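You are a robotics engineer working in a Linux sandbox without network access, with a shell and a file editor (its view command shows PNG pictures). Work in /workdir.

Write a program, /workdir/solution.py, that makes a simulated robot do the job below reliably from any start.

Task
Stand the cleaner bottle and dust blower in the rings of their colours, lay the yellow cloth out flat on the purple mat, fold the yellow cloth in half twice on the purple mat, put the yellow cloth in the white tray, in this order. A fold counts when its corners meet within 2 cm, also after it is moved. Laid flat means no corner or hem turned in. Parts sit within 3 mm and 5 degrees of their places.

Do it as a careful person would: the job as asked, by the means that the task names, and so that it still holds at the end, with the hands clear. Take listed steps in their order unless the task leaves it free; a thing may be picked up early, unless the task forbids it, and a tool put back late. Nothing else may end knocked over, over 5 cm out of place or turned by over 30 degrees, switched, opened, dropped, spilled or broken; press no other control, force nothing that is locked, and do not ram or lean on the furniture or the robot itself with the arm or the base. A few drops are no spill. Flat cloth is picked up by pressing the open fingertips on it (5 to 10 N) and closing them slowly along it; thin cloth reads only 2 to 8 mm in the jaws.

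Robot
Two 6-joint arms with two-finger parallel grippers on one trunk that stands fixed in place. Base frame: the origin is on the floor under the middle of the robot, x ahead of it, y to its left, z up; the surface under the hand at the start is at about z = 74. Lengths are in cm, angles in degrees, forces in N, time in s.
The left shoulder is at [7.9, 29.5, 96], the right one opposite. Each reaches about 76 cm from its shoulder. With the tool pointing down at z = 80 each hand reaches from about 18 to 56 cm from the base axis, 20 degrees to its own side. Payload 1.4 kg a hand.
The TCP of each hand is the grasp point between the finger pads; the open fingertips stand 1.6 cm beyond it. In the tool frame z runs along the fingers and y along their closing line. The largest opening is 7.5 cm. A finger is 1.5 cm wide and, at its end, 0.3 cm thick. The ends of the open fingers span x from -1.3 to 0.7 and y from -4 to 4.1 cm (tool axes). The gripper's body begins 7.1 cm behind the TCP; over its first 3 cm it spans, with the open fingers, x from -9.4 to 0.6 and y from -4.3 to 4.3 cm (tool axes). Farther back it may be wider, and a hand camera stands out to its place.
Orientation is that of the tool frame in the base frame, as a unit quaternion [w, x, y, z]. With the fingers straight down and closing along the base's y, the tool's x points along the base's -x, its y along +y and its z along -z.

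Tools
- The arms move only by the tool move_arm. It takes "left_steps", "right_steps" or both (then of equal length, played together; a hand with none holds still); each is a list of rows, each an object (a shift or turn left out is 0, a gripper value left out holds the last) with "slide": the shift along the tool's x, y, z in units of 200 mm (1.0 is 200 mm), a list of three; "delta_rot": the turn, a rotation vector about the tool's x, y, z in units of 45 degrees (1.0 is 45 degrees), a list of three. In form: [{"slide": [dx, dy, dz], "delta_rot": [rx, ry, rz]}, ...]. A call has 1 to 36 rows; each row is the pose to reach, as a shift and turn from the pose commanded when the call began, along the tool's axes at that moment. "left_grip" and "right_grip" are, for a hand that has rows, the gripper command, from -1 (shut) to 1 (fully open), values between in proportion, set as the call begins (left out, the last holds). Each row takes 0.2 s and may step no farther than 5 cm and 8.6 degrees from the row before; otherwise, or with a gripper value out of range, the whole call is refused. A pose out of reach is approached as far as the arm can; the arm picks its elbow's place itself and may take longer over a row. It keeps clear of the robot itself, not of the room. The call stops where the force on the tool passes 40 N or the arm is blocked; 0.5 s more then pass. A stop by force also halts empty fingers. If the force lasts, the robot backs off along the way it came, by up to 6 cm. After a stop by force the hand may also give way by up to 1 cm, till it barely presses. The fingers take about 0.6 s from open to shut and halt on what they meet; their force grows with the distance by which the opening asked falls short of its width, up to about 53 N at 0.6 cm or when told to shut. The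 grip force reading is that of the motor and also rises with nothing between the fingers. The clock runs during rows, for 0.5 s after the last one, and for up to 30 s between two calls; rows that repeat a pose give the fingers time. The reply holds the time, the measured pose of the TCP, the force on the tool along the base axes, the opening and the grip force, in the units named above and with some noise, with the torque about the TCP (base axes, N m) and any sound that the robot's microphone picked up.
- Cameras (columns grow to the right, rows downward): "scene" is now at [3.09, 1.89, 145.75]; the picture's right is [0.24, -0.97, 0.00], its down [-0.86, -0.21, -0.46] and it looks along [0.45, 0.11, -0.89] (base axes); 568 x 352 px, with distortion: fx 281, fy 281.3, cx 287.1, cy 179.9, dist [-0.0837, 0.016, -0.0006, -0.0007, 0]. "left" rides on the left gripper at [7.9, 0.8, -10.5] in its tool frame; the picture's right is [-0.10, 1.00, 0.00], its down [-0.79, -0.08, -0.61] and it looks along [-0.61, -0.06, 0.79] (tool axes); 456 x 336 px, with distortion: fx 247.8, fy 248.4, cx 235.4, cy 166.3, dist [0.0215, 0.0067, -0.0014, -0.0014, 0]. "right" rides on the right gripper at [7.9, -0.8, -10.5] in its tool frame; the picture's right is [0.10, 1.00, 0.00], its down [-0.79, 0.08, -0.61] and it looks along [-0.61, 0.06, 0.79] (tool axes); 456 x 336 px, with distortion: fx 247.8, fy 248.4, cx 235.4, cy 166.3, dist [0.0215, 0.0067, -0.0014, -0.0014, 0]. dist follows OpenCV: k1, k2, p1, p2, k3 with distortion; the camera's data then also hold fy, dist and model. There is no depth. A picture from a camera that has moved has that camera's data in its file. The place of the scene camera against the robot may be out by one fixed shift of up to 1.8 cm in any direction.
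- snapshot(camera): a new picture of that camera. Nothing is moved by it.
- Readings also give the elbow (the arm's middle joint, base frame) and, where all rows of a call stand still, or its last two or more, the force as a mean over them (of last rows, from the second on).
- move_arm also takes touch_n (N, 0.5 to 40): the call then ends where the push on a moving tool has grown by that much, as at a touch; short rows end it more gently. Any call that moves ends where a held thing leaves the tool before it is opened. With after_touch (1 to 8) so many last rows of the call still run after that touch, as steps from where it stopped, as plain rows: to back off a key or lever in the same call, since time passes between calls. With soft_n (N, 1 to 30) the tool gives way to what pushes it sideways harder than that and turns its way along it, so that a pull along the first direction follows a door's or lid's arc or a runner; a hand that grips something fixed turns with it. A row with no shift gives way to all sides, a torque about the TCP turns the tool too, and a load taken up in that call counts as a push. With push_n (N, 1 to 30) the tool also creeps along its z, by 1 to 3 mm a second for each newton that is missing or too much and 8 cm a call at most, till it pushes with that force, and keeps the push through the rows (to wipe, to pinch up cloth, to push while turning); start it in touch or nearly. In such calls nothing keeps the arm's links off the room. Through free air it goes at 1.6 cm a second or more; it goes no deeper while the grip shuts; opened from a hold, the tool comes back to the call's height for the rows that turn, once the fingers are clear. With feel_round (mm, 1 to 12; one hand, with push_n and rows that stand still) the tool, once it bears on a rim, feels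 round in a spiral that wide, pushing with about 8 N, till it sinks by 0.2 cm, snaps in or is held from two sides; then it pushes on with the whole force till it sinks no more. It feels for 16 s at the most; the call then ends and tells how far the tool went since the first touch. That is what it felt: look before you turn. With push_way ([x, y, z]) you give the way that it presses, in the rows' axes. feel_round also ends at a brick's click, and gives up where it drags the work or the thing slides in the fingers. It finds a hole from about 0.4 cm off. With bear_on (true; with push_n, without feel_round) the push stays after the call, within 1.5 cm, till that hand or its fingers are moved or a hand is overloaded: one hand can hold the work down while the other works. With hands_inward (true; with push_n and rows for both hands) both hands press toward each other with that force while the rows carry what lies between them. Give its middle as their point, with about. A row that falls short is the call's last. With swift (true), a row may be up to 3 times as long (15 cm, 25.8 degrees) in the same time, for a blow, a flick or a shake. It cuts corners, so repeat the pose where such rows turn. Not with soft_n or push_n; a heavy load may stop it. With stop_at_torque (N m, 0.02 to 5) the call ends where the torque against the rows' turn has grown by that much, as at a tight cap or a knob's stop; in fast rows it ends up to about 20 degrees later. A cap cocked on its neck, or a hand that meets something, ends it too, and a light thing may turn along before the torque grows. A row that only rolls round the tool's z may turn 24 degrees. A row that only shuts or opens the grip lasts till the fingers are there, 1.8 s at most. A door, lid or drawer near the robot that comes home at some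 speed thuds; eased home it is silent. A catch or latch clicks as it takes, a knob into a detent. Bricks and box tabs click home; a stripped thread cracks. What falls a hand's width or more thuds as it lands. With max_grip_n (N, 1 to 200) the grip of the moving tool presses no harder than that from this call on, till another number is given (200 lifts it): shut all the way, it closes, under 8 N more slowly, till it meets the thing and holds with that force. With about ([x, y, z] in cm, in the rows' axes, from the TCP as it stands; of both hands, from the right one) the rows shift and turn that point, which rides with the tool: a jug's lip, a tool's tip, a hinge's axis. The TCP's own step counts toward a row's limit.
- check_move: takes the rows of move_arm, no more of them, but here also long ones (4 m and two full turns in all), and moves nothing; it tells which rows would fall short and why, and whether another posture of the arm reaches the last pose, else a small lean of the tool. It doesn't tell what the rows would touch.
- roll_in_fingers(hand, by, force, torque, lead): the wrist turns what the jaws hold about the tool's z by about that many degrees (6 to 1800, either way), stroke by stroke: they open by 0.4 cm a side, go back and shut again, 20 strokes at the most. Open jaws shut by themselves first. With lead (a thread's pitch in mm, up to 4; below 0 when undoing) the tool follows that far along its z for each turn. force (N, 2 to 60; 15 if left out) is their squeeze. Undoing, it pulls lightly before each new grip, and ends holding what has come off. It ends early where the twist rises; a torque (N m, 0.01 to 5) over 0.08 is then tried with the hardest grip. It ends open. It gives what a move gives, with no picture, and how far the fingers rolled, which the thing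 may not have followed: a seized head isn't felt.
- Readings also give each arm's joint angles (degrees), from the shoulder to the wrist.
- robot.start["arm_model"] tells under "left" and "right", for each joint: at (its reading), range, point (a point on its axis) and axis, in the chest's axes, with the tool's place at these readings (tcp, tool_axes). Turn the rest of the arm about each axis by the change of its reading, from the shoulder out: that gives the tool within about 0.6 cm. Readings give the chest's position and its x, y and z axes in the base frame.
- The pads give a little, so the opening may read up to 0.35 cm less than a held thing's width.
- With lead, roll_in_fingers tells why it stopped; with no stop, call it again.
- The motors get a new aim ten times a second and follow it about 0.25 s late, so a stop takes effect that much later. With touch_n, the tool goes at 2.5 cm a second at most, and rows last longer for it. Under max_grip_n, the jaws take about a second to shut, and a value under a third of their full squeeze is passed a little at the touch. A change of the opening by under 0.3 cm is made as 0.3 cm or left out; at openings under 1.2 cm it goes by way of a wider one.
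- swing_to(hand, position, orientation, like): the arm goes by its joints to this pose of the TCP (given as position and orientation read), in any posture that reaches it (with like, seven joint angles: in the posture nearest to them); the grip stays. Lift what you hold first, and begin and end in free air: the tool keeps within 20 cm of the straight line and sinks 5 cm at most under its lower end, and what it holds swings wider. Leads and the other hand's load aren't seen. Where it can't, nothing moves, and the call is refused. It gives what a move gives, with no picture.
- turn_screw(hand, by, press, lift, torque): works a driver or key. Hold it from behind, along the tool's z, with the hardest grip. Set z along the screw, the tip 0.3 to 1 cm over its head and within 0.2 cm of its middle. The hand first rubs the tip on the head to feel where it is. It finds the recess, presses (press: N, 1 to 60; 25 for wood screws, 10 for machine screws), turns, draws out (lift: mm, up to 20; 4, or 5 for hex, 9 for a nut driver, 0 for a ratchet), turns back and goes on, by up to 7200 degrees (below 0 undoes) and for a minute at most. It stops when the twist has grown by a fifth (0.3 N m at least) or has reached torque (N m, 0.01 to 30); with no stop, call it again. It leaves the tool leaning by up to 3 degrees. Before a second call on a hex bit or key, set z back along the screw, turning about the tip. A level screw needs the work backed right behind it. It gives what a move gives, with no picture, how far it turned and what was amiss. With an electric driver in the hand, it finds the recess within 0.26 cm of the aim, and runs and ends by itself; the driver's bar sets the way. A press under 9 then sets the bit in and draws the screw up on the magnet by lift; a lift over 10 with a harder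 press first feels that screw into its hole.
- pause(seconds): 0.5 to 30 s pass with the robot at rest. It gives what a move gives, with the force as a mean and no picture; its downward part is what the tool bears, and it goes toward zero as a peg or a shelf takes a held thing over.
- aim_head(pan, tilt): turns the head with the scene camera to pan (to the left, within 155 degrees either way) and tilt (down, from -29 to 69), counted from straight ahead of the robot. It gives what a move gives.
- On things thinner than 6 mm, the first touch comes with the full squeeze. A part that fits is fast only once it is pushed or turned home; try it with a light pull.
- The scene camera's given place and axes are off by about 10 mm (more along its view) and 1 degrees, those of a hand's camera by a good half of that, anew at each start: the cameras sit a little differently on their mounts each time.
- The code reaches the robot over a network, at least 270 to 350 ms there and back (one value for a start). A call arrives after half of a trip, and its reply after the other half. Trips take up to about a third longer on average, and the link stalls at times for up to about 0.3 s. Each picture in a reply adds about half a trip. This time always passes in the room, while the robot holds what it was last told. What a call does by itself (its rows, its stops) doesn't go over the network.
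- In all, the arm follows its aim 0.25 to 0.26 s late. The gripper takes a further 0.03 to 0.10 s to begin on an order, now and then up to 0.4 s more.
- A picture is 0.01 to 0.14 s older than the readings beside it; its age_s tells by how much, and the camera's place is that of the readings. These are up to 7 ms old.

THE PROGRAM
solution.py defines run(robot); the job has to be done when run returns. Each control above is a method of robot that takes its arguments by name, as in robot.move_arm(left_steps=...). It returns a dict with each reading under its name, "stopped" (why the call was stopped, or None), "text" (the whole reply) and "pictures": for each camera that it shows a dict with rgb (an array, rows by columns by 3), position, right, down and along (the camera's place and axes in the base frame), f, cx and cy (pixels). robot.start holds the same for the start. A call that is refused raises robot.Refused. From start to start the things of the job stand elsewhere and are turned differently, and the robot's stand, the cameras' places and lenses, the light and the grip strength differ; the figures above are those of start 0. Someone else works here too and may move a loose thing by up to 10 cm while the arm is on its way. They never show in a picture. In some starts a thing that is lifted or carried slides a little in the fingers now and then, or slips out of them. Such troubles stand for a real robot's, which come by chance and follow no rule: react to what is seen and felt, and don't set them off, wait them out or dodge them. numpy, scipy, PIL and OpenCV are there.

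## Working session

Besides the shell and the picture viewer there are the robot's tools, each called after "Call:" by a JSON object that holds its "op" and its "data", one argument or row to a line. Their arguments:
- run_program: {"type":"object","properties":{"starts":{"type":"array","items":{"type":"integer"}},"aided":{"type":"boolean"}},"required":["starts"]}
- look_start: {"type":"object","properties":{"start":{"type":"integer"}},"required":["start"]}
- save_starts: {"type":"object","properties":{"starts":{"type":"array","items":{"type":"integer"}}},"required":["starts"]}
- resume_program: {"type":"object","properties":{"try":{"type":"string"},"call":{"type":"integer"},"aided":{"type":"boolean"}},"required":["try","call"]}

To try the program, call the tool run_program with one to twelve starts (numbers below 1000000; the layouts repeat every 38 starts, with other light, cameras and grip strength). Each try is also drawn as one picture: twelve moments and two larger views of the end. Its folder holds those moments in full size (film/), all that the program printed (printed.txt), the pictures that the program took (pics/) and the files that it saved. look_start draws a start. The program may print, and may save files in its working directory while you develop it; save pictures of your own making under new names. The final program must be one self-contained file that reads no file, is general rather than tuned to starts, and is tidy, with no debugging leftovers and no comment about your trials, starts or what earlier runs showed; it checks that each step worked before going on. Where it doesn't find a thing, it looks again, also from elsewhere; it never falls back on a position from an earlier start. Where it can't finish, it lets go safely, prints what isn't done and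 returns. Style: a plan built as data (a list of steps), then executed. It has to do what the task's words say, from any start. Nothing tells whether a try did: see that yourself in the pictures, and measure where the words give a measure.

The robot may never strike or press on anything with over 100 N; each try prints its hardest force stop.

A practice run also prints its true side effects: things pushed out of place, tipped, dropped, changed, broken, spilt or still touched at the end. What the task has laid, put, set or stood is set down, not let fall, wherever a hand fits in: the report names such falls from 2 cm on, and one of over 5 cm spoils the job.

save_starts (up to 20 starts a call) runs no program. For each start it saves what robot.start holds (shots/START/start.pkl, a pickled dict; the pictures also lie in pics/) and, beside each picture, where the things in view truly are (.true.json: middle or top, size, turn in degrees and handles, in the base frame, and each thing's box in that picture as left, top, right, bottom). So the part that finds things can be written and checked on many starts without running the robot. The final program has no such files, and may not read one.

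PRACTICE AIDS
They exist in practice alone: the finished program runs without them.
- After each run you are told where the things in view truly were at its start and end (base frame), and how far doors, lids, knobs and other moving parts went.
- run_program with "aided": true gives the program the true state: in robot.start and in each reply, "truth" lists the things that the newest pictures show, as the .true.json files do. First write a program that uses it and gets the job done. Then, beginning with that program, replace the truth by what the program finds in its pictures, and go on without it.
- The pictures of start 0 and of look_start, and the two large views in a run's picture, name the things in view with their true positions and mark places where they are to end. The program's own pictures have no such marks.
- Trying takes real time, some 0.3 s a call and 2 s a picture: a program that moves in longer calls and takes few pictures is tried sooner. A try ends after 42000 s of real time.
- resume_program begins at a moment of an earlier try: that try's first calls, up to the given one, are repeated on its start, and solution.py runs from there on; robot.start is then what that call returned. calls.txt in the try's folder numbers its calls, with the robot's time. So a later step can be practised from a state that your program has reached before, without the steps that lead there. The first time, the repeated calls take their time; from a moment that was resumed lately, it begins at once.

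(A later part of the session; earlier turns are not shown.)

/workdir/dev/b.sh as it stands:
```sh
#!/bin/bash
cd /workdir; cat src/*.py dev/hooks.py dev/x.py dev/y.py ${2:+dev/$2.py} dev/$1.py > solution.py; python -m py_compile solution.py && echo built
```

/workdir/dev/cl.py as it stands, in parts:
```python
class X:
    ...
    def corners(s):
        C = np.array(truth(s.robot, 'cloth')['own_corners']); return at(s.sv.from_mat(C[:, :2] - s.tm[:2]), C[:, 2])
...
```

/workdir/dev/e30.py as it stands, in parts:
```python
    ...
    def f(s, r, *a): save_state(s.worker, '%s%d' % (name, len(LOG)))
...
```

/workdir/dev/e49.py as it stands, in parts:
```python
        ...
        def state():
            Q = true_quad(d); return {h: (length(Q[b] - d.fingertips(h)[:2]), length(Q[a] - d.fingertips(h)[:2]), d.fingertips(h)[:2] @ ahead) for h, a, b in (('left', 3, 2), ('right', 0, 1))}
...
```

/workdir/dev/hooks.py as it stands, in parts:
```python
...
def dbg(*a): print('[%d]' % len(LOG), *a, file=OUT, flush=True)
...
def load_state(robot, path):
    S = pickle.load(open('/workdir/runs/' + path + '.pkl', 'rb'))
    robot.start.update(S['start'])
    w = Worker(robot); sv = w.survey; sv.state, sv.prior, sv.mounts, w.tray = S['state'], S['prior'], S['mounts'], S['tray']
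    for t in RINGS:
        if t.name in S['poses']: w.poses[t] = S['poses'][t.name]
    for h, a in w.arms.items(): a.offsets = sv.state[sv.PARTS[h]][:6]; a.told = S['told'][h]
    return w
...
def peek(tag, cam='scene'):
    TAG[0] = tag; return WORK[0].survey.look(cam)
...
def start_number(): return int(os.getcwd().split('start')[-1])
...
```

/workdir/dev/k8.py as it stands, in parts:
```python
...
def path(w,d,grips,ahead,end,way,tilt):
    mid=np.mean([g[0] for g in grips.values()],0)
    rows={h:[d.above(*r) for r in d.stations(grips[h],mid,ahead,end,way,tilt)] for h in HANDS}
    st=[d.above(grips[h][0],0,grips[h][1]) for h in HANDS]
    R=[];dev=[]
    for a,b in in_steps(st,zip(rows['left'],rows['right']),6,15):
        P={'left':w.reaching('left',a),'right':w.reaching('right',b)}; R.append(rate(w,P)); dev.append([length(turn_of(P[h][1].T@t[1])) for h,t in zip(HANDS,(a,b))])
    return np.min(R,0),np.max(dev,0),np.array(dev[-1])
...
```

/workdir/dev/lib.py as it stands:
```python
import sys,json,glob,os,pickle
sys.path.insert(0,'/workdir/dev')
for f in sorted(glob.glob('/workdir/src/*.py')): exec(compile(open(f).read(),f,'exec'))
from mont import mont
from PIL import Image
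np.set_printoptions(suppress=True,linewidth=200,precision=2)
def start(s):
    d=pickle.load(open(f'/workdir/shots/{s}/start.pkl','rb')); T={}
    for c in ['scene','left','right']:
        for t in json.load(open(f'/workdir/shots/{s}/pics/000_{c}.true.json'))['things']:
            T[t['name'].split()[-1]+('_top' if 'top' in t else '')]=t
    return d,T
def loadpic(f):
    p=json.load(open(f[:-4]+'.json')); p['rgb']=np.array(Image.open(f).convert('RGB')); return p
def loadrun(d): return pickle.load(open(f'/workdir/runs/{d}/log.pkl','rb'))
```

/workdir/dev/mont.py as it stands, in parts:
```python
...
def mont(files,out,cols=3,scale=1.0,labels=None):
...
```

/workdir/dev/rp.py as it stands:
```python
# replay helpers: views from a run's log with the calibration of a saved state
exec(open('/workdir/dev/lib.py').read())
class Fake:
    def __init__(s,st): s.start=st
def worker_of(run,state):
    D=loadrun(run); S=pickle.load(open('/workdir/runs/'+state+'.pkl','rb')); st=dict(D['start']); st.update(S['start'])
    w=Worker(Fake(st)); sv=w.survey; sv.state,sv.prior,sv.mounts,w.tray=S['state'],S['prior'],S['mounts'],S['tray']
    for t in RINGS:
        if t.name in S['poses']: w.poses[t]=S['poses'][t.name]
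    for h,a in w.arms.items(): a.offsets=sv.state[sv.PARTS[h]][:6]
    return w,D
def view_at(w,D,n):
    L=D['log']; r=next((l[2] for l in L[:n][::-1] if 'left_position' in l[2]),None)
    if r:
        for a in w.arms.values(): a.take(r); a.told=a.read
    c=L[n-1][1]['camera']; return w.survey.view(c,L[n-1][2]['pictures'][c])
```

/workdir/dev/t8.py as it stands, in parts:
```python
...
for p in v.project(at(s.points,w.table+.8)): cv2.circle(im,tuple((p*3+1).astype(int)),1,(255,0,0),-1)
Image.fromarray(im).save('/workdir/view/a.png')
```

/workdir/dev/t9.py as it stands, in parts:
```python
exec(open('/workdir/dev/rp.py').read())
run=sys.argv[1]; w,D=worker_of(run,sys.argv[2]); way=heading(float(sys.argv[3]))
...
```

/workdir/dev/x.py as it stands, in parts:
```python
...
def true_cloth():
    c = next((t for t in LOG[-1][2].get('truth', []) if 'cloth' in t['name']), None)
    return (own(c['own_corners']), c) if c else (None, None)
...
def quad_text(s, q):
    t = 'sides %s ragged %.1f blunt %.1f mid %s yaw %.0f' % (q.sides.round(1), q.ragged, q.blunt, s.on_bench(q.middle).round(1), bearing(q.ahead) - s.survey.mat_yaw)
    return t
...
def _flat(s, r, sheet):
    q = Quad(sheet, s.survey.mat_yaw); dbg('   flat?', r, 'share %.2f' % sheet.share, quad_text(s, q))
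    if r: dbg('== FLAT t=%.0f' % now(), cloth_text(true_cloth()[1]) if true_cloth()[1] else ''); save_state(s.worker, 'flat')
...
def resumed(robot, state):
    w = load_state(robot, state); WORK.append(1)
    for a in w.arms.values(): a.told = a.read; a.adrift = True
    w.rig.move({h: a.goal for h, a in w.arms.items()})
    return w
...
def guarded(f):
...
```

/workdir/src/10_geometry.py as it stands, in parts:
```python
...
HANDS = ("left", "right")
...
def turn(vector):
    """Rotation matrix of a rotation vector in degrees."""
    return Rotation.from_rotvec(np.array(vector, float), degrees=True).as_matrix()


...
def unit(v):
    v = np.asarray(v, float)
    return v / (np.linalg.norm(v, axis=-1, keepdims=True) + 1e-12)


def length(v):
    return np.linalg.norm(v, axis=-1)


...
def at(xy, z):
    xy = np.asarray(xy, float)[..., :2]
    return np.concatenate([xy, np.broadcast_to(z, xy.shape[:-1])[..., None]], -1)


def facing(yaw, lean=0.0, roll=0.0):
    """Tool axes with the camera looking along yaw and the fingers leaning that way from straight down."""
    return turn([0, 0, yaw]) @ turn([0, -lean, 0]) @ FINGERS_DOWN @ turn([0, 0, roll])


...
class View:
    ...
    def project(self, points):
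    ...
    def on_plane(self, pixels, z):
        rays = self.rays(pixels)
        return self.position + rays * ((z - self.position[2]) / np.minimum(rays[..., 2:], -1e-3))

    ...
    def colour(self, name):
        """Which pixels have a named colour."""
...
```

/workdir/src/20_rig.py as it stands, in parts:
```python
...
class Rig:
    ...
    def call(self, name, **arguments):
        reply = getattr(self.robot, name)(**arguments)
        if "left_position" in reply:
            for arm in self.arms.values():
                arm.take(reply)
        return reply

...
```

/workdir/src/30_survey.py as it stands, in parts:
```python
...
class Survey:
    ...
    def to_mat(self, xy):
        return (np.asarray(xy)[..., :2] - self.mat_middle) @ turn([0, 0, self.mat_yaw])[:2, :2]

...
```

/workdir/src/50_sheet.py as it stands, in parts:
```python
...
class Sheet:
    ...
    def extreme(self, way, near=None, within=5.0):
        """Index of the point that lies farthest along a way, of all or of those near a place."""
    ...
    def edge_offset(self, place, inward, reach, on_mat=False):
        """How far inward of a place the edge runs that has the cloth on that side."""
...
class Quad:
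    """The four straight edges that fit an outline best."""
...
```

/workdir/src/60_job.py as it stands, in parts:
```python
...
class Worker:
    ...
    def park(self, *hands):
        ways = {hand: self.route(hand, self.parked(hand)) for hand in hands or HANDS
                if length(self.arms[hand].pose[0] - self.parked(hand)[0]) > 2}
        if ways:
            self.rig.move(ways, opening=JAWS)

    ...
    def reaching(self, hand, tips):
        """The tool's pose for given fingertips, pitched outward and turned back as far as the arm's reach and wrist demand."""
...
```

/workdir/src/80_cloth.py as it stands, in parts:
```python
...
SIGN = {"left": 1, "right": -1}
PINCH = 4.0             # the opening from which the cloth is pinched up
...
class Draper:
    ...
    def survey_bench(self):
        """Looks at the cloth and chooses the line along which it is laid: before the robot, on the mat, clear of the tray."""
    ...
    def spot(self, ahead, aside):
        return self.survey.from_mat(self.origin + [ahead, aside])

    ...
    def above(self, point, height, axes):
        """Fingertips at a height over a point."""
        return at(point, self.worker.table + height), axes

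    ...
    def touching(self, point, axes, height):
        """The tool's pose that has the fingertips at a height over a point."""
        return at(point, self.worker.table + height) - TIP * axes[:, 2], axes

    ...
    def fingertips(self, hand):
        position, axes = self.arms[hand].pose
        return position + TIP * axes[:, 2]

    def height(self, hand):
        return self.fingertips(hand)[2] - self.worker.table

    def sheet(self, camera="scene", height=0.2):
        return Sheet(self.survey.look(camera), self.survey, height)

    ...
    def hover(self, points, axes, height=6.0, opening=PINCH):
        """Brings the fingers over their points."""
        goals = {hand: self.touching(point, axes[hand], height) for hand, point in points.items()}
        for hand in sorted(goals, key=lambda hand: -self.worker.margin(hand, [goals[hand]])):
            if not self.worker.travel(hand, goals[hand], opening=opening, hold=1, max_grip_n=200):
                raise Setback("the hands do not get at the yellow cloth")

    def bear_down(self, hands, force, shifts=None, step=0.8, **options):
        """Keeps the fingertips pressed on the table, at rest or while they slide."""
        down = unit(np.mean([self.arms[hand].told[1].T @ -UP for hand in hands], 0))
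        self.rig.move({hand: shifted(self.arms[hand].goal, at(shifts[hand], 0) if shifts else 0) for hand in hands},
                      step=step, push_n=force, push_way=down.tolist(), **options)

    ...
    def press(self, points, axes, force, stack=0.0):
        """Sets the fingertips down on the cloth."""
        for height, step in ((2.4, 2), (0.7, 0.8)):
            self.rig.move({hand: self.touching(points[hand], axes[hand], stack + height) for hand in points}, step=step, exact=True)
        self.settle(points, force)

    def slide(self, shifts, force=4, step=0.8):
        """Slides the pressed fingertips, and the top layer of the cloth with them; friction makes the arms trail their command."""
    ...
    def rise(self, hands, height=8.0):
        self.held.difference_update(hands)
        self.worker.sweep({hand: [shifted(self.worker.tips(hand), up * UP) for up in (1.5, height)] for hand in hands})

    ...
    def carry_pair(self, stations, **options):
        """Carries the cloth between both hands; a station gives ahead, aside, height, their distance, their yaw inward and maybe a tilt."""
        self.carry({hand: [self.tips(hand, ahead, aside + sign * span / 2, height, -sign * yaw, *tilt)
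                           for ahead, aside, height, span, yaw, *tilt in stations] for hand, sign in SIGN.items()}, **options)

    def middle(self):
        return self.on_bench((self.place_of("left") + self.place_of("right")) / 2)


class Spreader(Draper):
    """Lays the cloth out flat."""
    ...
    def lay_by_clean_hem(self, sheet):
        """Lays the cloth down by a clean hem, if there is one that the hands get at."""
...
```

```bash
cd /workdir && mkdir -p old/v6 && cp src/*.py old/v6/ && cat > dev/tv.py <<'EOF'
# usage: tv.py [xscale] [ccols] run[:n,n] ... [tags]: rectified top views (scene) and hand pictures
exec(open('/workdir/dev/rp.py').read())
scale=1;cols=6;runs=[];filt=[];K=6.5
for a in sys.argv[1:]:
    if a[0]=='x' and a[1] in '.0123': scale=float(a[1:])
    elif a[0]=='c' and a[1:].isdigit(): cols=int(a[1:])
    elif '_start' in a: runs.append(a)
    else: filt.append(a)
ims=[];labs=[]
for spec in runs:
    run,_,ns=spec.partition(':'); p=f'/workdir/runs/{run}/state.txt'
    w,D=worker_of(run,open(p).read() if os.path.exists(p) else run+'/stood'); L=D['log']
    for tag,n in D['extra']:
        c=L[n-1][1]['camera']
        if ns:
            if str(n) not in ns.split(','): continue
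        elif filt and not any((f==tag+':'+c or f==tag or (f.endswith('*') and tag.startswith(f[:-1])) or f==':'+c) for f in filt): continue
        v=view_at(w,D,n); N=int(48*K*scale)
        if c=='scene':
            R=turn([0,0,w.survey.mat_yaw])[:2,:2]; u=np.linspace(24,-24,N); g=np.stack(np.meshgrid(u,u,indexing='ij'),-1)@R.T+R@[46.5,0]+[0,0]
            yl=np.argwhere(v.colour('yellow'))[:,::-1]; P=v.on_plane(yl,w.table)[:,:2]; P=P[(np.abs(w.survey.to_mat(P))<[35,50]).all(1)]
            if len(P)>100: g=g-R@[46.5,0]+np.round((np.percentile(P,1,0)+np.percentile(P,99,0))/2)
            im=cv2.remap(v.rgb,v.project(at(g,w.table+.2)).astype(np.float32),None,cv2.INTER_CUBIC)
        else: im=cv2.resize(np.ascontiguousarray(v.rgb[::-1,::-1][:,60:396]),(N,N),interpolation=cv2.INTER_AREA)
        im=np.clip(im*(215/max(np.percentile(im[...,0],95),60)),0,255).astype(np.uint8)
        ims.append(im); labs.append(f'{run.replace("_start"," s")} {n} {tag}')
mont(ims,'/workdir/view/a.png',cols,1,labs)
EOF
python - <<'EOF'
import re
s=open('/workdir/dev/x.py').read()
s=s.replace("w = load_state(robot, state); WORK.append(1)","w = load_state(robot, state); WORK.append(1); open('state.txt', 'w').write(state)")
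open('/workdir/dev/x.py','w').write(s)
EOF
cat > dev/q.py <<'EOF'
def report(d, tag, park=True):
    if park: d.worker.park()
    TAG[0] = tag; sheet = d.sheet(); q = Quad(sheet, d.survey.mat_yaw); dbg('>>', tag, 'share %.2f' % sheet.share, quad_text(d, q)); return sheet, q
def poke_axes(d, h, *points, yaw=0, lean=8):
    far = max(points, key=lambda p: length(p - d.arms[h].linkage.base))
    return d.worker.reaching(h, d.above(far, 0, facing(d.survey.mat_yaw + yaw, lean)))[1]
def pin(d, h, p, force=8, yaw=0):
    ax = {h: poke_axes(d, h, p, yaw=yaw)}; d.hover({h: p}, ax, 3.5, opening=0); d.press({h: p}, ax, force); d.bear_down([h], force, hold=2, bear_on=True)
def stroke(d, h, a, b, force=3, yaw=0, opening=0, step=1.0, lean=8, rise=5):
    ax = {h: poke_axes(d, h, a, b, yaw=yaw, lean=lean)}; d.hover({h: a}, ax, 3.5, opening=opening); d.press({h: a}, ax, force)
    d.bear_down([h], force, {h: b - a}, step=step, hold=1); dbg('   stroked', h, (d.fingertips(h)[:2] - b).round(1), 'h %.2f' % d.height(h), 'F', d.arms[h].force)
    if rise: d.rise([h], rise)
def closeup(d, h, p, tag, yaw=0, height=5, lean=15):
    d.hover({h: p}, {h: poke_axes(d, h, p, yaw=yaw, lean=lean)}, height, opening=7.5); peek(tag, h)
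EOF
cat > dev/e57.py <<'EOF'
def go(robot):
    w = resumed(robot, '089_start3/stood'); d = Spreader(w); d.survey_bench(); sheet, q = report(d, 'begin')
    c, l, a = q.corners[2], q.left, q.ahead
    closeup(d, 'left', c - 4 * a - 3 * l, 'before')
    pin(d, 'right', q.corners[1] - 6 * a + 8 * l)
    stroke(d, 'left', c - 4 * a - 10 * l, c - 3 * a + 6 * l); peek('s1'); closeup(d, 'left', c - 4 * a - 1 * l, 's1')
    stroke(d, 'left', c - 13 * a - 11 * l, c - 13 * a + 5 * l); peek('s2'); closeup(d, 'left', c - 8 * a - 1 * l, 's2')
    d.rise(['right']); report(d, 'end')
run = guarded(go)
EOF
dev/b.sh e57 q; python dev/tv.py x1 c6 089_start3:149 089_start17:147,168 089_start21:179,221 089_start13:189 089_start5:155,210 089_start8:296 089_start1:243 089_start9:169 089_start34:256
```

```text
built
```

View /workdir/view/a.png

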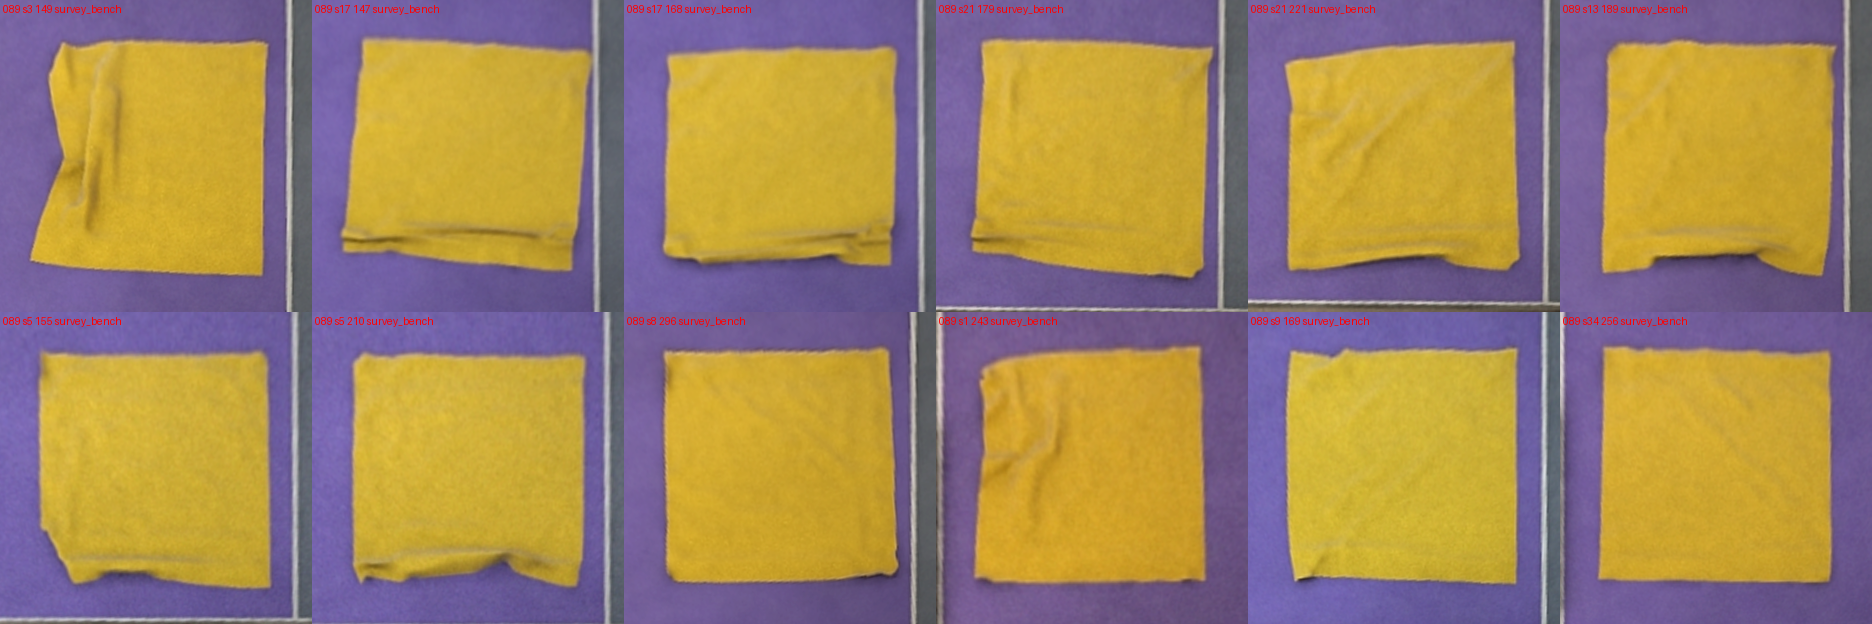

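Call:
{"op": "resume_program", "data": {
  "try": "089_start3",
  "call": 149,
  "aided": true
}}

```text
start 3: the program ran to its end; ended at 392 s after 34 calls; force stops 0; side effects: none; picture: runs/090_start3/film.png
truly, at the start (base frame, cm): blue screen cleaner bottle middle [47.9, 4.4, 81.2], turned 11.0 degrees; red dust blower middle [39.9, 13.2, 80.4], turned -119.0 degrees; yellow cloth middle [41.8, -27.1, 75.7], its own corners [[37.3, -22.7, 74.1], [34.2, -32.4, 74.1], [46.9, -29.4, 74.5], [43.5, -18.8, 74.1]], 26% lying open; purple mat top [49.6, 3.6, 74.0], turned -90.0 degrees; white tray top [31.8, 41.9, 74.4], turned -90.0 degrees; white tray middle [35.6, 41.9, 75.8], turned -90.0 degrees
truly, at the end (base frame, cm): blue screen cleaner bottle middle [48.1, 47.0, 81.6], turned 50.0 degrees; red dust blower middle [48.1, 37.0, 80.8], turned -84.0 degrees; yellow cloth middle [48.4, 2.2, 74.4], its own corners [[32.2, 18.4, 74.2], [33.0, -14.7, 74.1], [64.5, -15.7, 74.1], [60.6, 16.0, 74.1]], 82% lying open; purple mat top [49.6, 3.6, 74.0], turned -90.0 degrees; white tray top [31.8, 41.9, 74.4], turned -90.0 degrees; white tray middle [35.6, 41.9, 75.8], turned -90.0 degrees; red-taped hard disk middle [32.6, 69.8, 79.6], turned -90.0 degrees; disk holder middle [32.6, 69.8, 75.6], turned -90.0 degrees
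```

```bash
cd /workdir && cut -c1-200 runs/090_start3/dbg.txt; python dev/tv.py x1.2 c4 090_start3
```

```text
[2]   <survey_bench> t=335 open 0.92 top 2.8 (31.0 18.3 0.2) (28.7 -17.4 0.1) (64.3 -18.2 0.1) (61.2 12.6 0.1) sides [35.8 35.6 31.  30.7]
[3]   <begin> t=335 open 0.92 top 2.8 (31.0 18.3 0.2) (28.7 -17.4 0.1) (64.3 -18.2 0.1) (61.2 12.6 0.1) sides [35.8 35.6 31.  30.7]
[3] >> begin share 0.92 sides [36.  31.9 34.7 34.2] ragged 2.1 blunt 0.8 mid [46.9 -1.2] yaw -2
[17]    stroked left [ 0.8 -2.6] h 0.02 F [-2.9 -5.2  4.6]
[19]   <s1> t=366 open 0.89 top 2.9 (32.0 18.3 0.2) (30.1 -16.7 0.1) (65.5 -15.0 0.1) (60.7 15.3 0.1) sides [35.1 35.4 30.7 28.9]
[27]    stroked left [ 0.5 -1.8] h -0.11 F [ 2.9 -3.5  5.9]
[29]   <s2> t=383 open 0.82 top 2.9 (32.4 18.2 0.2) (33.2 -14.9 0.1) (64.7 -15.9 0.1) (60.8 15.8 0.1) sides [33.1 31.5 31.9 28.5]
[34]   <end> t=391 open 0.82 top 2.9 (32.4 18.2 0.2) (33.2 -14.9 0.1) (64.7 -15.9 0.1) (60.8 15.8 0.1) sides [33.1 31.5 31.9 28.5]
[34] >> end share 0.83 sides [32.1 34.8 32.2 30.8] ragged 1.6 blunt 2.4 mid [48.3  1.5] yaw 2
[34] == END t=391
```

View /workdir/view/a.png

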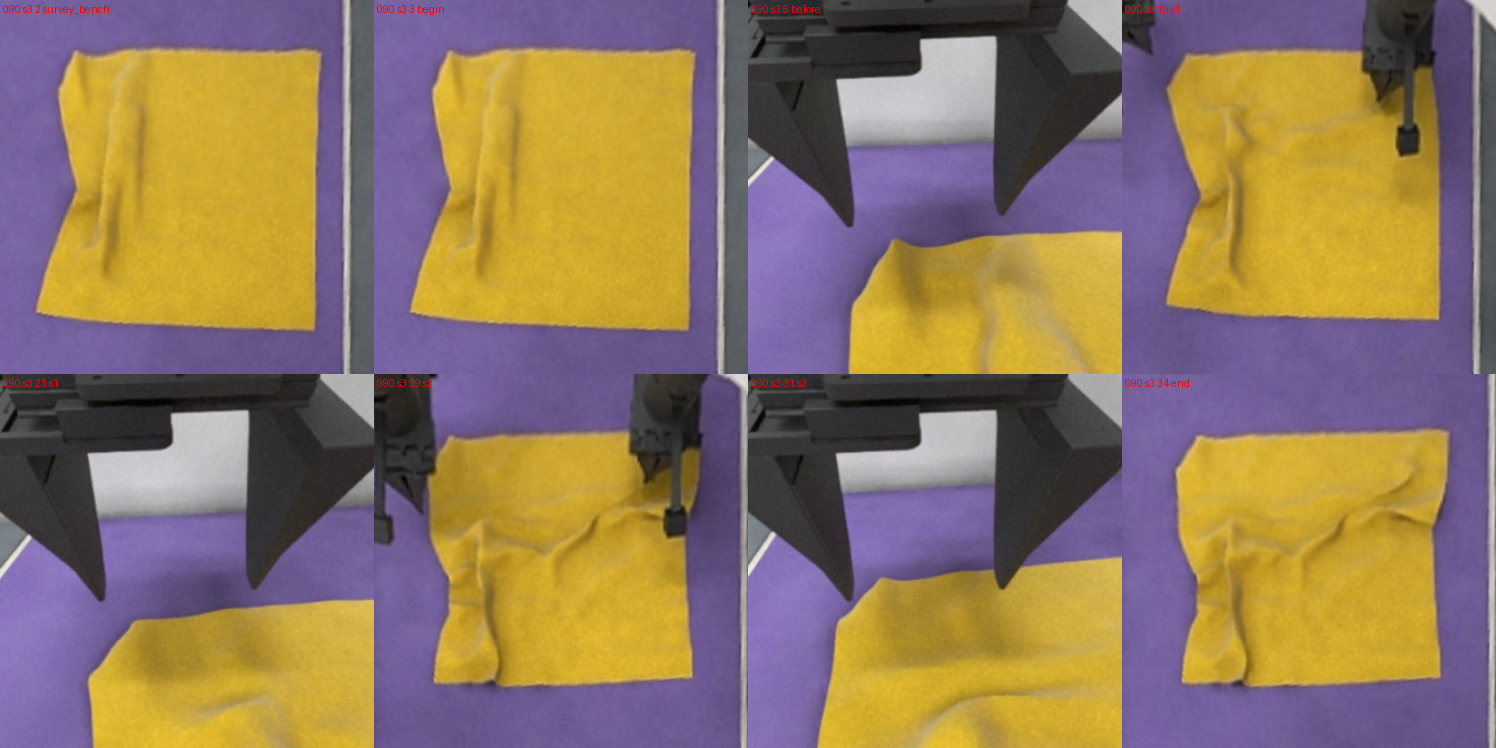

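```bash
cd /workdir && cat >> dev/q.py <<'EOF'
def shake(d, offsets, hands=HANDS):
    args = {}
    for h in hands:
        R = d.arms[h].told[1]; args[h + '_steps'] = [{'slide': (np.array(o, float) @ R / 20).tolist()} for o in offsets]
    r = d.rig.call('move_arm', swift=True, **args); dbg('   shaken', r['stopped'], [d.arms[h].gap for h in hands])
EOF
cat > dev/e58.py <<'EOF'
def lay_backward(self, span):
    end = max(self.near + 11, 35.5)
    half_way = (self.middle() + [50, 0]) / 2
    self.carry_pair([(*half_way, 20, span - 0.3, 90), (48, 0, 40, span, 90), (48, 0, 45, span, 90)], hold=4); peek('hang')
    shake(self, [(7, 0, 0), (-7, 0, 0)] * 3 + [(0, 0, 0)] * 6); peek('shakeH')
    shake(self, [(0, 0, -7), (0, 0, 7)] * 3 + [(0, 0, 0)] * 6); peek('shakeV')
    shake(self, [(14, 0, 0), (0, 0, 0), (-14, 0, 0), (0, 0, 0)] * 2 + [(0, 0, 0)] * 8); peek('shakeS')
    self.carry_pair([(60, 0, 39, span, 90), (68, 0, 37, span, 90)], hold=4)
    self.carry_pair([(67, 0, 32, span, 90), (end + 7, 0, 7, span, 90, 30), (end, 0, 3.5, span, 90, 30)]); peek('low'); peek('low', 'left')
    self.carry_pair([(end + 1, 0, 1, span - 0.3, 90, 30), (end + 1.3, 0, 0.6, span - 0.3, 90)], step=0.8, exact=True); peek('down', 'left')
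    self.bear_down(HANDS, 5, hold=3)
    self.bear_down(HANDS, 5, hold=5, opening=PINCH + 0.6); peek('open', 'left')
    self.slide({hand: self.spot(-4.5, 0.6 * sign) - self.spot(0, 0) for hand, sign in SIGN.items()}); peek('slid', 'left')
    self.rise(HANDS)
Spreader.lay_backward = lay_backward
def go(robot):
    w = resumed(robot, '089_start3/stood'); d = Spreader(w); sheet = d.survey_bench()
    d.lay_by_clean_hem(sheet); report(d, 'end')
run = guarded(go)
EOF
dev/b.sh e58 q
```

```text
built
```

Call:
{"op": "resume_program", "data": {
  "try": "089_start3",
  "call": 149,
  "aided": true
}}

```text
start 3: the program ran to its end; ended at 371 s after 20 calls; force stops 0; side effects: clean cloth is still touched; picture: runs/091_start3/film.png
truly, at the start (base frame, cm): blue screen cleaner bottle middle [47.9, 4.4, 81.2], turned 11.0 degrees; red dust blower middle [39.9, 13.2, 80.4], turned -119.0 degrees; yellow cloth middle [41.8, -27.1, 75.7], its own corners [[37.3, -22.7, 74.1], [34.2, -32.4, 74.1], [46.9, -29.4, 74.5], [43.5, -18.8, 74.1]], 26% lying open; purple mat top [49.6, 3.6, 74.0], turned -90.0 degrees; white tray top [31.8, 41.9, 74.4], turned -90.0 degrees; white tray middle [35.6, 41.9, 75.8], turned -90.0 degrees
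truly, at the end (base frame, cm): blue screen cleaner bottle middle [48.1, 47.0, 81.6], turned 50.0 degrees; red dust blower middle [48.1, 37.0, 80.8], turned -84.0 degrees; yellow cloth middle [52.3, 0.3, 105.8], its own corners [[50.9, 16.2, 114.6], [49.8, -15.6, 115.3], [53.7, -15.9, 88.0], [48.0, 11.6, 91.5]], 11% lying open; purple mat top [49.6, 3.6, 74.0], turned -90.0 degrees; white tray top [31.8, 41.9, 74.4], turned -90.0 degrees
```

```bash
cd /workdir && cut -c1-200 runs/091_start3/dbg.txt; python dev/tv.py x1.1 c5 091_start3 hang 'shake*' :left end
```

```text
[2]   <survey_bench> t=335 open 0.92 top 2.8 (31.0 18.3 0.2) (28.7 -17.4 0.1) (64.3 -18.2 0.1) (61.2 12.6 0.1) sides [35.8 35.6 31.  30.7]
[2]    hems 0.0:[31. 18.]-[ 29. -17.] 0.0:[ 29. -17.]-[ 64. -18.] 0.9:[64. 13.]-[31. 18.]
[10]    pinched left [33.8 12.1] yaw -99 lean 8 gap 0.17 right [ 32.5 -12. ] yaw 89 lean 8 gap 0.20
[12]   <hang> t=362 open 0.13 top 46.8 (45.8 16.1 42.6) (45.3 -15.7 42.0) (49.7 -14.9 14.5) (44.2 11.9 19.0) sides [31.8 27.9 27.7 24. ]
[13]    REACH left hand  row 1 (row 1: joint 4 at its end (1 is at the shoulder); short by 5.3 cm and 0.0 degrees)
[13]    REACH right hand row 1 (row 1: joint 4 at its end (1 is at the shoulder); short by 4.8 cm and 0.0 degrees)
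[13]    shaken None [0.17, 0.2]
[14]   <shakeH> t=364 open 0.13 top 46.6 (47.7 16.1 42.9) (47.4 -15.8 41.6) (52.9 -13.9 14.0) (45.3 11.8 19.4) sides [31.9 28.2 27.3 24. ]
[15]    REACH left hand  row 2 (row 2: joint 4 at its end (1 is at the shoulder); short by 6.8 cm and 0.0 degrees)
[15]    REACH right hand row 2 (row 2: joint 4 at its end (1 is at the shoulder); short by 6.6 cm and 0.0 degrees)
[15]    shaken None [0.17, 0.2]
[16]   <shakeV> t=366 open 0.12 top 46.9 (47.7 16.0 42.9) (47.4 -15.8 42.1) (52.1 -14.3 14.5) (45.3 13.4 19.7) sides [31.8 28.  29.  23.5]
[17]    REACH left hand  row 1 (row 1: joint 4 at its end (1 is at the shoulder); short by 13.9 cm and 0.0 degrees)
[17]    REACH right hand row 1 (row 1: joint 4 at its end (1 is at the shoulder); short by 13.5 cm and 0.0 degrees)
[17]    shaken None [0.17, 0.2]
[18]   <shakeS> t=368 open 0.13 top 46.7 (47.8 16.1 42.7) (47.7 -15.8 41.9) (52.0 -14.0 14.3) (45.4 11.7 19.5) sides [31.9 28.  27.  23.7]
[19]    REACH right hand row 2 (row 2: joint 4 at its end (1 is at the shoulder); short by 2.0 cm and 0.0 degrees)
[19]   !! SETBACK the yellow cloth did not come along carry<carry_pair<lay_backward<lay_by_clean_hem
[19] TROUBLE the yellow cloth did not come along
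[20]   <trouble> t=370 open 0.12 top 45.3 (51.2 16.1 40.7) (49.8 -15.7 40.6) (54.6 -15.0 13.1) (49.0 11.8 17.4) sides [31.8 27.9 27.7 23.8]
[20] == END t=370
```

View /workdir/view/a.png

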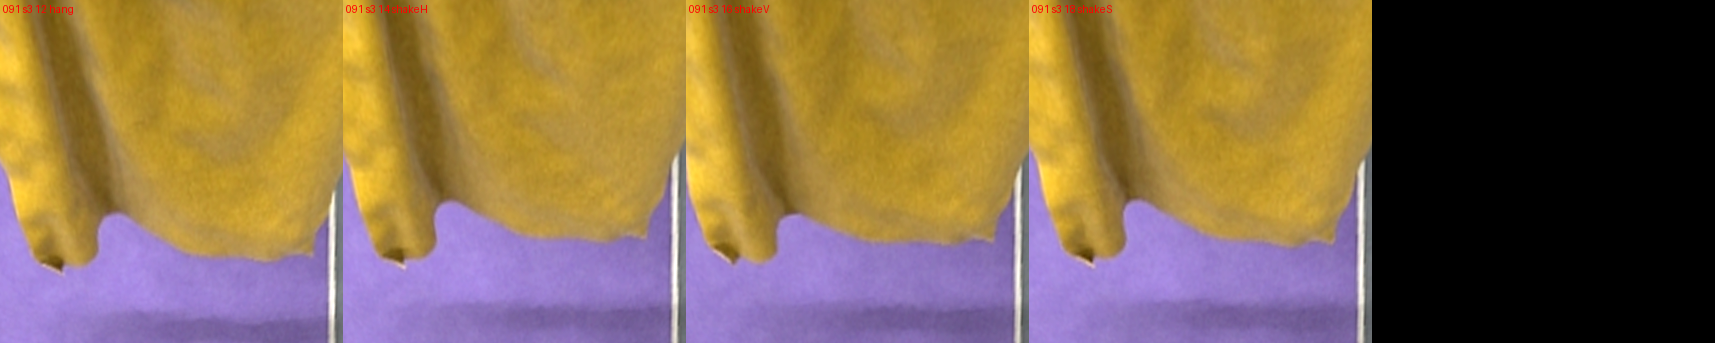

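```bash
cd /workdir && cat >> dev/q.py <<'EOF'
def pull(d, points, shifts, force=4, yaws=None, lean=8):
    axes = {h: poke_axes(d, h, points[h], points[h] + shifts[h], yaw=(yaws or {}).get(h, 0), lean=lean) for h in points}
    d.hover(points, axes, 4, opening=0); d.press(points, axes, force, 0.3); d.slide(shifts, force); d.rise(list(points), 5)
def hem_views(d, q, tag):
    for h, k in (('left', 3), ('right', 0)):
        closeup(d, h, q.corners[k] + 2 * q.ahead - SIGN[h] * 5 * q.left, tag, height=7, lean=5)
EOF
cat > dev/e59.py <<'EOF'
def go(robot):
    w = resumed(robot, '089_start%d/stood' % start_number()); d = Spreader(w); sheet = d.survey_bench(); q = Quad(sheet, 0)
    hem_views(d, q, 'before')
    tips = {h: sheet.points[sheet.extreme(s * q.left - q.ahead)] for h, s in SIGN.items()}
    pull(d, {h: tips[h] + 1.8 * q.ahead - 2.2 * s * q.left for h, s in SIGN.items()}, {h: -4 * q.ahead + 1.2 * s * q.left for h, s in SIGN.items()})
    sheet, q = report(d, 'corners')
    m = q.corners[[0, 3]].mean(0); m = m + sheet.edge_offset(m, q.ahead, 5) * q.ahead
    pull(d, {'left': m + 1.6 * q.ahead}, {'left': -3 * q.ahead})
    sheet, q = report(d, 'middle'); hem_views(d, q, 'after'); w.park()
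run = guarded(go)
EOF
dev/b.sh e59 q
```

```text
built
```

Call:
{"op": "resume_program", "data": {
  "try": "089_start17",
  "call": 147,
  "aided": true
}}

```text
start 17: the program ran to its end; ended at 394 s after 42 calls; force stops 0; side effects: none; picture: runs/092_start17/film.png
truly, at the start (base frame, cm): blue screen cleaner bottle middle [48.7, -5.1, 81.2], turned -162.0 degrees; red dust blower middle [48.8, 9.2, 80.4], turned 52.0 degrees; yellow cloth middle [52.7, -32.6, 75.7], its own corners [[50.0, -27.2, 74.1], [43.7, -36.0, 74.3], [59.5, -34.9, 74.1], [55.4, -25.3, 74.1]], 26% lying open; purple mat top [54.6, 3.6, 74.0], turned -90.0 degrees; white tray top [36.8, 41.9, 74.4], turned -90.0 degrees; white tray middle [40.6, 41.9, 75.8], turned -90.0 degrees; red-taped hard disk middle [37.6, 69.8, 79.6], turned -90.0 degrees; disk holder middle [37.6, 69.8, 75.6], turned -90.0 degrees; hard disk middle [37.6, 83.2, 80.4], turned -90.0 degrees
truly, at the end (base frame, cm): blue screen cleaner bottle middle [53.0, 47.0, 81.6], turned -99.0 degrees; red dust blower middle [53.1, 36.8, 80.8], turned 82.0 degrees; yellow cloth middle [45.9, -1.4, 74.2], its own corners [[62.1, -20.5, 74.1], [64.4, 14.8, 74.1], [30.9, 17.6, 74.1], [26.7, -17.6, 74.1]], 98% lying open; purple mat top [54.6, 3.6, 74.0], turned -90.0 degrees; white tray top [36.8, 41.9, 74.4], turned -90.0 degrees; white tray middle [40.6, 41.9, 75.8], turned -90.0 degrees; red-taped hard disk middle [37.6, 69.8, 79.6], turned -90.0 degrees; disk holder middle [37.6, 69.8, 75.6], turned -90.0 degrees
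```

Call:
{"op": "resume_program", "data": {
  "try": "089_start13",
  "call": 189,
  "aided": true
}}

```text
start 13: the program ran to its end; ended at 530 s after 41 calls; force stops 1, the hardest at 46 N; side effects: none; picture: runs/093_start13/film.png
truly, at the start (base frame, cm): blue screen cleaner bottle middle [42.1, 4.7, 81.2], turned -74.0 degrees; red dust blower middle [52.4, 14.5, 80.4], turned 80.0 degrees; yellow cloth middle [39.1, -29.8, 75.9], its own corners [[33.8, -26.7, 74.1], [32.7, -36.9, 74.1], [44.0, -30.2, 74.1], [38.2, -20.1, 74.1]], 26% lying open; purple mat top [54.6, 8.6, 74.0], turned -90.0 degrees; white tray top [36.8, 46.9, 74.4], turned -90.0 degrees; white tray middle [40.6, 46.9, 75.8], turned -90.0 degrees
truly, at the end (base frame, cm): blue screen cleaner bottle middle [53.2, 51.9, 81.6], turned -13.0 degrees; red dust blower middle [53.1, 41.8, 80.8], turned 143.0 degrees; yellow cloth middle [44.2, 3.8, 74.3], its own corners [[61.7, -13.8, 74.7], [27.5, -12.5, 74.2], [26.4, 21.2, 74.7], [60.2, 19.1, 75.2]], 93% lying open; purple mat top [54.6, 8.6, 74.0], turned -90.0 degrees; white tray top [36.8, 46.9, 74.4], turned -90.0 degrees; white tray middle [40.6, 46.9, 75.8], turned -90.0 degrees
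```

Call:
{"op": "resume_program", "data": {
  "try": "089_start5",
  "call": 155,
  "aided": true
}}

```text
start 5: the program ran to its end; ended at 414 s after 38 calls; force stops 0; side effects: none; picture: runs/094_start5/film.png
truly, at the start (base frame, cm): blue screen cleaner bottle middle [48.3, 19.9, 81.2], turned -175.0 degrees; red dust blower middle [52.3, 8.8, 80.4], turned -170.0 degrees; yellow cloth middle [49.4, -29.5, 75.9], its own corners [[48.5, -23.5, 74.1], [39.0, -29.7, 74.3], [54.5, -33.4, 74.1], [53.4, -23.1, 75.4]], 24% lying open; purple mat top [59.6, 3.6, 74.0], turned -90.0 degrees; white tray top [41.8, 41.9, 74.4], turned -90.0 degrees; white tray middle [45.6, 41.9, 75.8], turned -90.0 degrees; red-taped hard disk middle [42.6, 69.8, 79.6], turned -90.0 degrees; disk holder middle [42.6, 69.8, 75.6], turned -90.0 degrees; hard disk middle [42.6, 83.2, 80.4], turned -90.0 degrees
truly, at the end (base frame, cm): blue screen cleaner bottle middle [58.2, 47.0, 81.6], turned -140.0 degrees; red dust blower middle [58.2, 36.8, 80.8], turned -137.0 degrees; yellow cloth middle [45.5, 0.2, 74.2], its own corners [[63.0, 16.9, 75.5], [31.2, 12.5, 74.1], [27.4, -17.3, 74.5], [63.0, -17.4, 74.1]], 97% lying open; purple mat top [59.6, 3.6, 74.0], turned -90.0 degrees; white tray top [41.8, 41.9, 74.4], turned -90.0 degrees; white tray middle [45.6, 41.9, 75.8], turned -90.0 degrees; red-taped hard disk middle [42.6, 69.8, 79.6], turned -90.0 degrees; disk holder middle [42.6, 69.8, 75.6], turned -90.0 degrees
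```

```bash
cd /workdir; cat runs/09[234]_*/dbg.txt | cut -c1-200; python dev/tv.py x.85 c7 092_start17 093_start13 094_start5
```

```text
[2]   <survey_bench> t=321 open 0.93 top 1.8 (62.2 -21.2 0.1) (65.3 13.7 0.1) (32.6 17.4 0.1) (29.2 -17.7 0.1) sides [35.1 32.9 35.2 33.3]
[20]    margin right -2.2 at [ 27.82 -16.09  75.63]
[23]   <corners> t=356 open 0.97 top 1.5 (61.0 -21.0 0.1) (63.7 14.3 0.1) (30.8 17.6 0.1) (25.7 -17.7 0.1) sides [35.4 33.  35.6 35.5]
[23] >> corners share 0.98 sides [36.3 35.4 32.8 35.8] ragged 0.4 blunt 0.6 mid [45.5 -1.4] yaw -6
[30]    REACH left hand  row 4 (row 4: the arm would meet the robot's body; short by 0.3 cm and 0.0 degrees)
[31]    REACH left hand  row 1 (row 1: the arm would meet the robot's body; short by 0.4 cm and 0.0 degrees)
[32]    REACH left hand  row 1 (row 1: the arm would meet the robot's body; short by 0.4 cm and 0.0 degrees)
[33]    REACH left hand  row 1 (row 1: the arm would meet the robot's body; short by 0.5 cm and 0.0 degrees)
[34]    margin left -0.8 at [28.8  -0.55 75.61]
[37]   <middle> t=380 open 0.98 top 1.5 (61.0 -21.0 0.1) (63.7 14.3 0.1) (30.2 17.4 0.1) (25.7 -17.8 0.1) sides [35.4 33.6 35.4 35.5]
[37] >> middle share 0.99 sides [36.2 35.4 33.9 35.7] ragged 0.4 blunt 0.6 mid [45.2 -1.4] yaw -5
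[42] == END t=394
[2]   <survey_bench> t=455 open 0.94 top 2.5 (62.7 -14.6 0.7) (27.6 -12.3 0.3) (28.0 21.4 0.2) (61.5 19.1 1.2) sides [35.2 33.7 33.6 33.7]
[15]    STOPPED stopped in row 3 (right hand): the force on the tool passed its limit at 46 N (the readings are from after the stop) (hand on the robot's body); the c
[17]    margin left -1.4 at [29.51 19.22 75.76]
[17]    margin right -1.2 at [30.42 -8.79 77.02]
[20]   <corners> t=489 open 0.94 top 2.4 (62.5 -14.2 0.6) (27.3 -12.3 0.3) (26.9 21.5 0.3) (60.9 19.3 1.2) sides [35.2 33.8 34.1 33.5]
[20] >> corners share 0.94 sides [34.6 35.  34.8 35.1] ragged 2.7 blunt 1.1 mid [45.2 -0.4] yaw 1
[28]    REACH left hand  row 1 (row 1: the arm would meet the robot's body; short by 0.2 cm and 0.0 degrees)
[29]    REACH left hand  row 1 (row 1: the arm would meet the robot's body; short by 0.2 cm and 0.0 degrees)
[30]    REACH left hand  row 1 (row 1: the arm would meet the robot's body; short by 0.3 cm and 0.0 degrees)
[31]    REACH left hand  row 1 (row 1: the arm would meet the robot's body; short by 0.3 cm and 0.0 degrees)
[32]    REACH left hand  row 1 (row 1: the arm would meet the robot's body; short by 0.3 cm and 0.0 degrees)
[33]    margin left -0.4 at [29.35  4.07 75.83]
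[36]   <middle> t=517 open 0.93 top 2.5 (61.5 -13.7 0.7) (27.3 -12.3 0.2) (26.2 21.4 0.7) (60.0 19.2 1.2) sides [34.2 33.7 33.9 32.9]
[36] >> middle share 0.93 sides [33.4 34.2 34.1 35.1] ragged 1.2 blunt 1.0 mid [44.7 -0.3] yaw 1
[41] == END t=530
[2]   <survey_bench> t=345 open 0.95 top 1.7 (65.0 17.3 1.5) (33.6 12.1 0.1) (29.6 -17.5 0.5) (65.3 -16.9 0.1) sides [31.9 29.9 35.7 34.2]
[18]    margin left -1.0 at [29.3  11.6  75.75]
[18]    margin right -1.2 at [ 29.84 -15.8   76.45]
[21]   <corners> t=379 open 0.97 top 1.5 (63.0 16.8 1.5) (31.2 12.4 0.1) (27.4 -17.4 0.5) (63.0 -17.5 0.1) sides [32.1 30.  35.6 34.3]
[21] >> corners share 0.98 sides [35.6 35.9 35.9 32.7] ragged 1.6 blunt 1.7 mid [45.5 -0.5] yaw -0
[27]    REACH left hand  row 2 (row 2: the arm would meet the robot's body; short by 0.6 cm and 0.0 degrees)
[28]    REACH left hand  row 1 (row 1: the arm would meet the robot's body; short by 0.4 cm and 0.0 degrees)
[29]    REACH left hand  row 1 (row 1: the arm would meet the robot's body; short by 0.5 cm and 0.0 degrees)
[33]   <middle> t=401 open 0.97 top 1.5 (63.0 16.8 1.5) (31.2 12.4 0.1) (27.4 -17.4 0.5) (63.0 -17.5 0.1) sides [32.1 30.  35.6 34.3]
[33] >> middle share 0.98 sides [35.6 35.9 35.7 32.7] ragged 1.6 blunt 1.7 mid [45.5 -0.5] yaw -0
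[38] == END t=414
```

View /workdir/view/a.png

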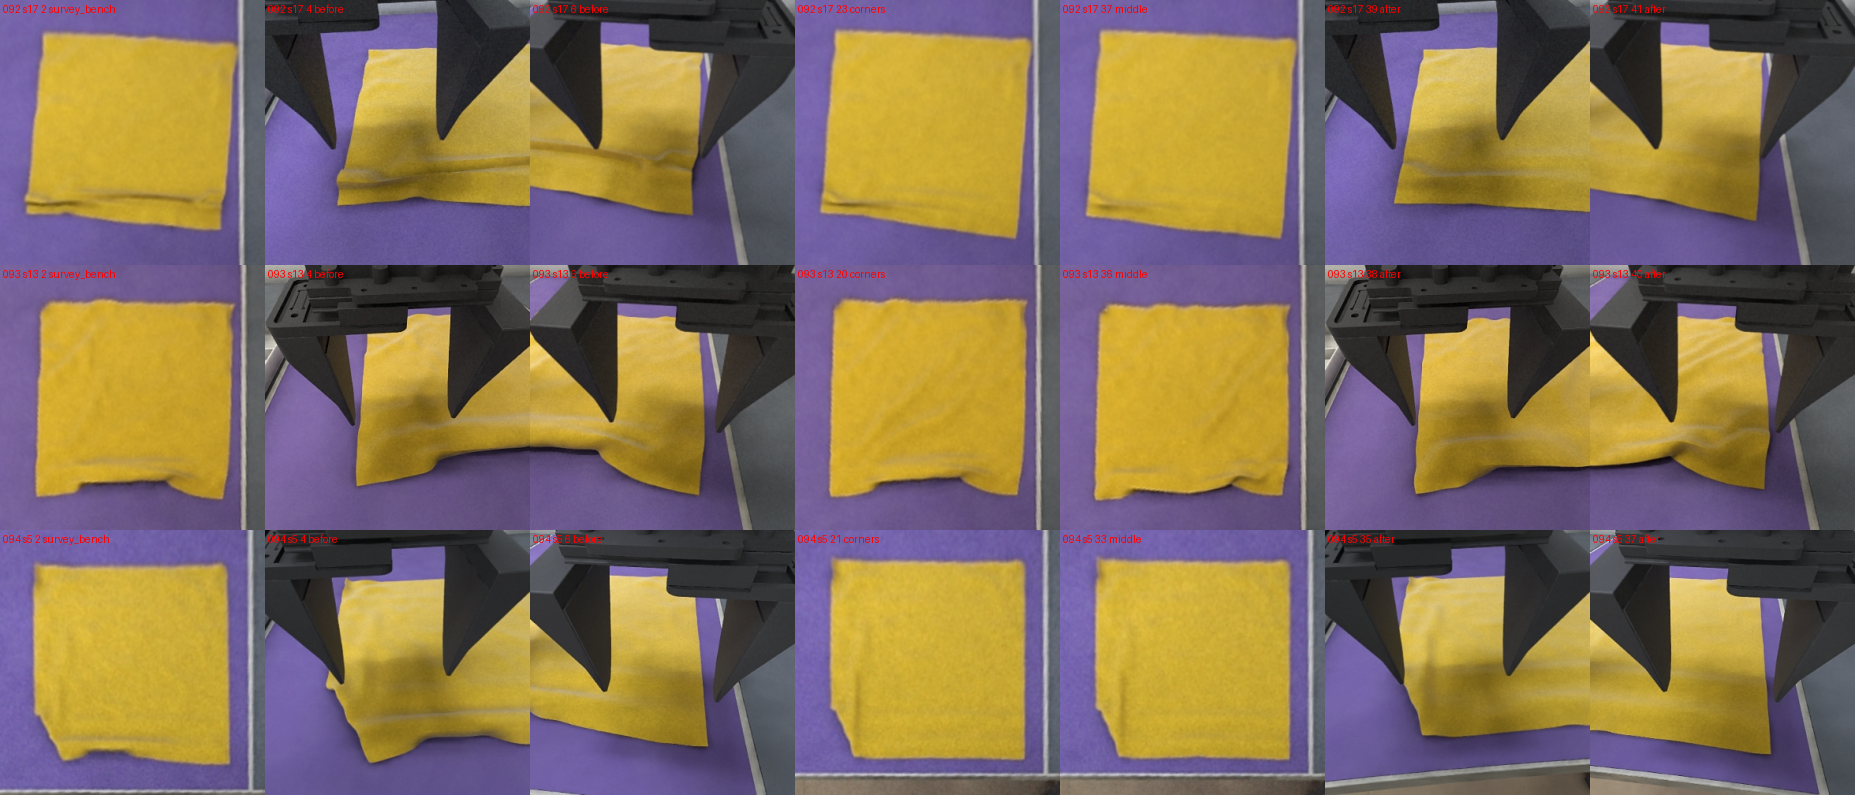

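```bash
cd /workdir && ls runs | tail -3 && python - <<'EOF'
s=open('/workdir/dev/q.py').read()
a=s.index('def poke_axes'); b=s.index('def pin(')
s=s[:a]+'''def poke_axes(d, h, *points, yaw=0, lean=8):
    options = []
    for twist in range(-90, 91, 15):
        for tilt in {lean, -8, 0, 16, 24, 32, 40}:
            axes = facing(d.survey.mat_yaw + yaw + twist, tilt)
            margin = d.worker.margin(h, [d.touching(p, axes, z) for p in points for z in (0, 5)])
            options.append((min(margin, 1.5) - 0.004 * abs(twist) - 0.01 * abs(tilt - lean), twist, tilt, axes))
    best = max(options, key=lambda o: o[0]); dbg('   posture', h, '%.1f' % best[0], best[1:3]); return best[3]
'''+s[b:]
open('/workdir/dev/q.py','w').write(s)
EOF
cat > dev/e60.py <<'EOF'
def go(robot):
    w = resumed(robot, '089_start%d/stood' % start_number()); d = Spreader(w); sheet = d.survey_bench(); q = Quad(sheet, 0)
    C = true_cloth()[0][:, :2]; k = length(C - q.corners[3]).argmin(); tip = C[k]; ideal = C[k - 1] + C[(k + 1) % 4] - C[(k + 2) % 4]
    inward = unit(tip - ideal); dbg('flap', tip, ideal, length(tip - ideal))
    p = tip - 1.2 * inward; ax = {'left': poke_axes(d, 'left', p, p + 7 * inward, yaw=-60)}
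    d.hover({'left': p}, ax, 4, opening=0); d.press({'left': p}, ax, 5, 0.3)
    for i in range(4):
        d.slide({'left': 1.8 * inward}, 5); peek('in%d' % i); dbg('   finger', d.fingertips('left'))
    d.rise(['left'], 5); closeup(d, 'left', tip, 'rolled', yaw=-60); report(d, 'rolled')
run = guarded(go)
EOF
dev/b.sh e60 q
```

```text
092_start17
093_start13
094_start5
built
```

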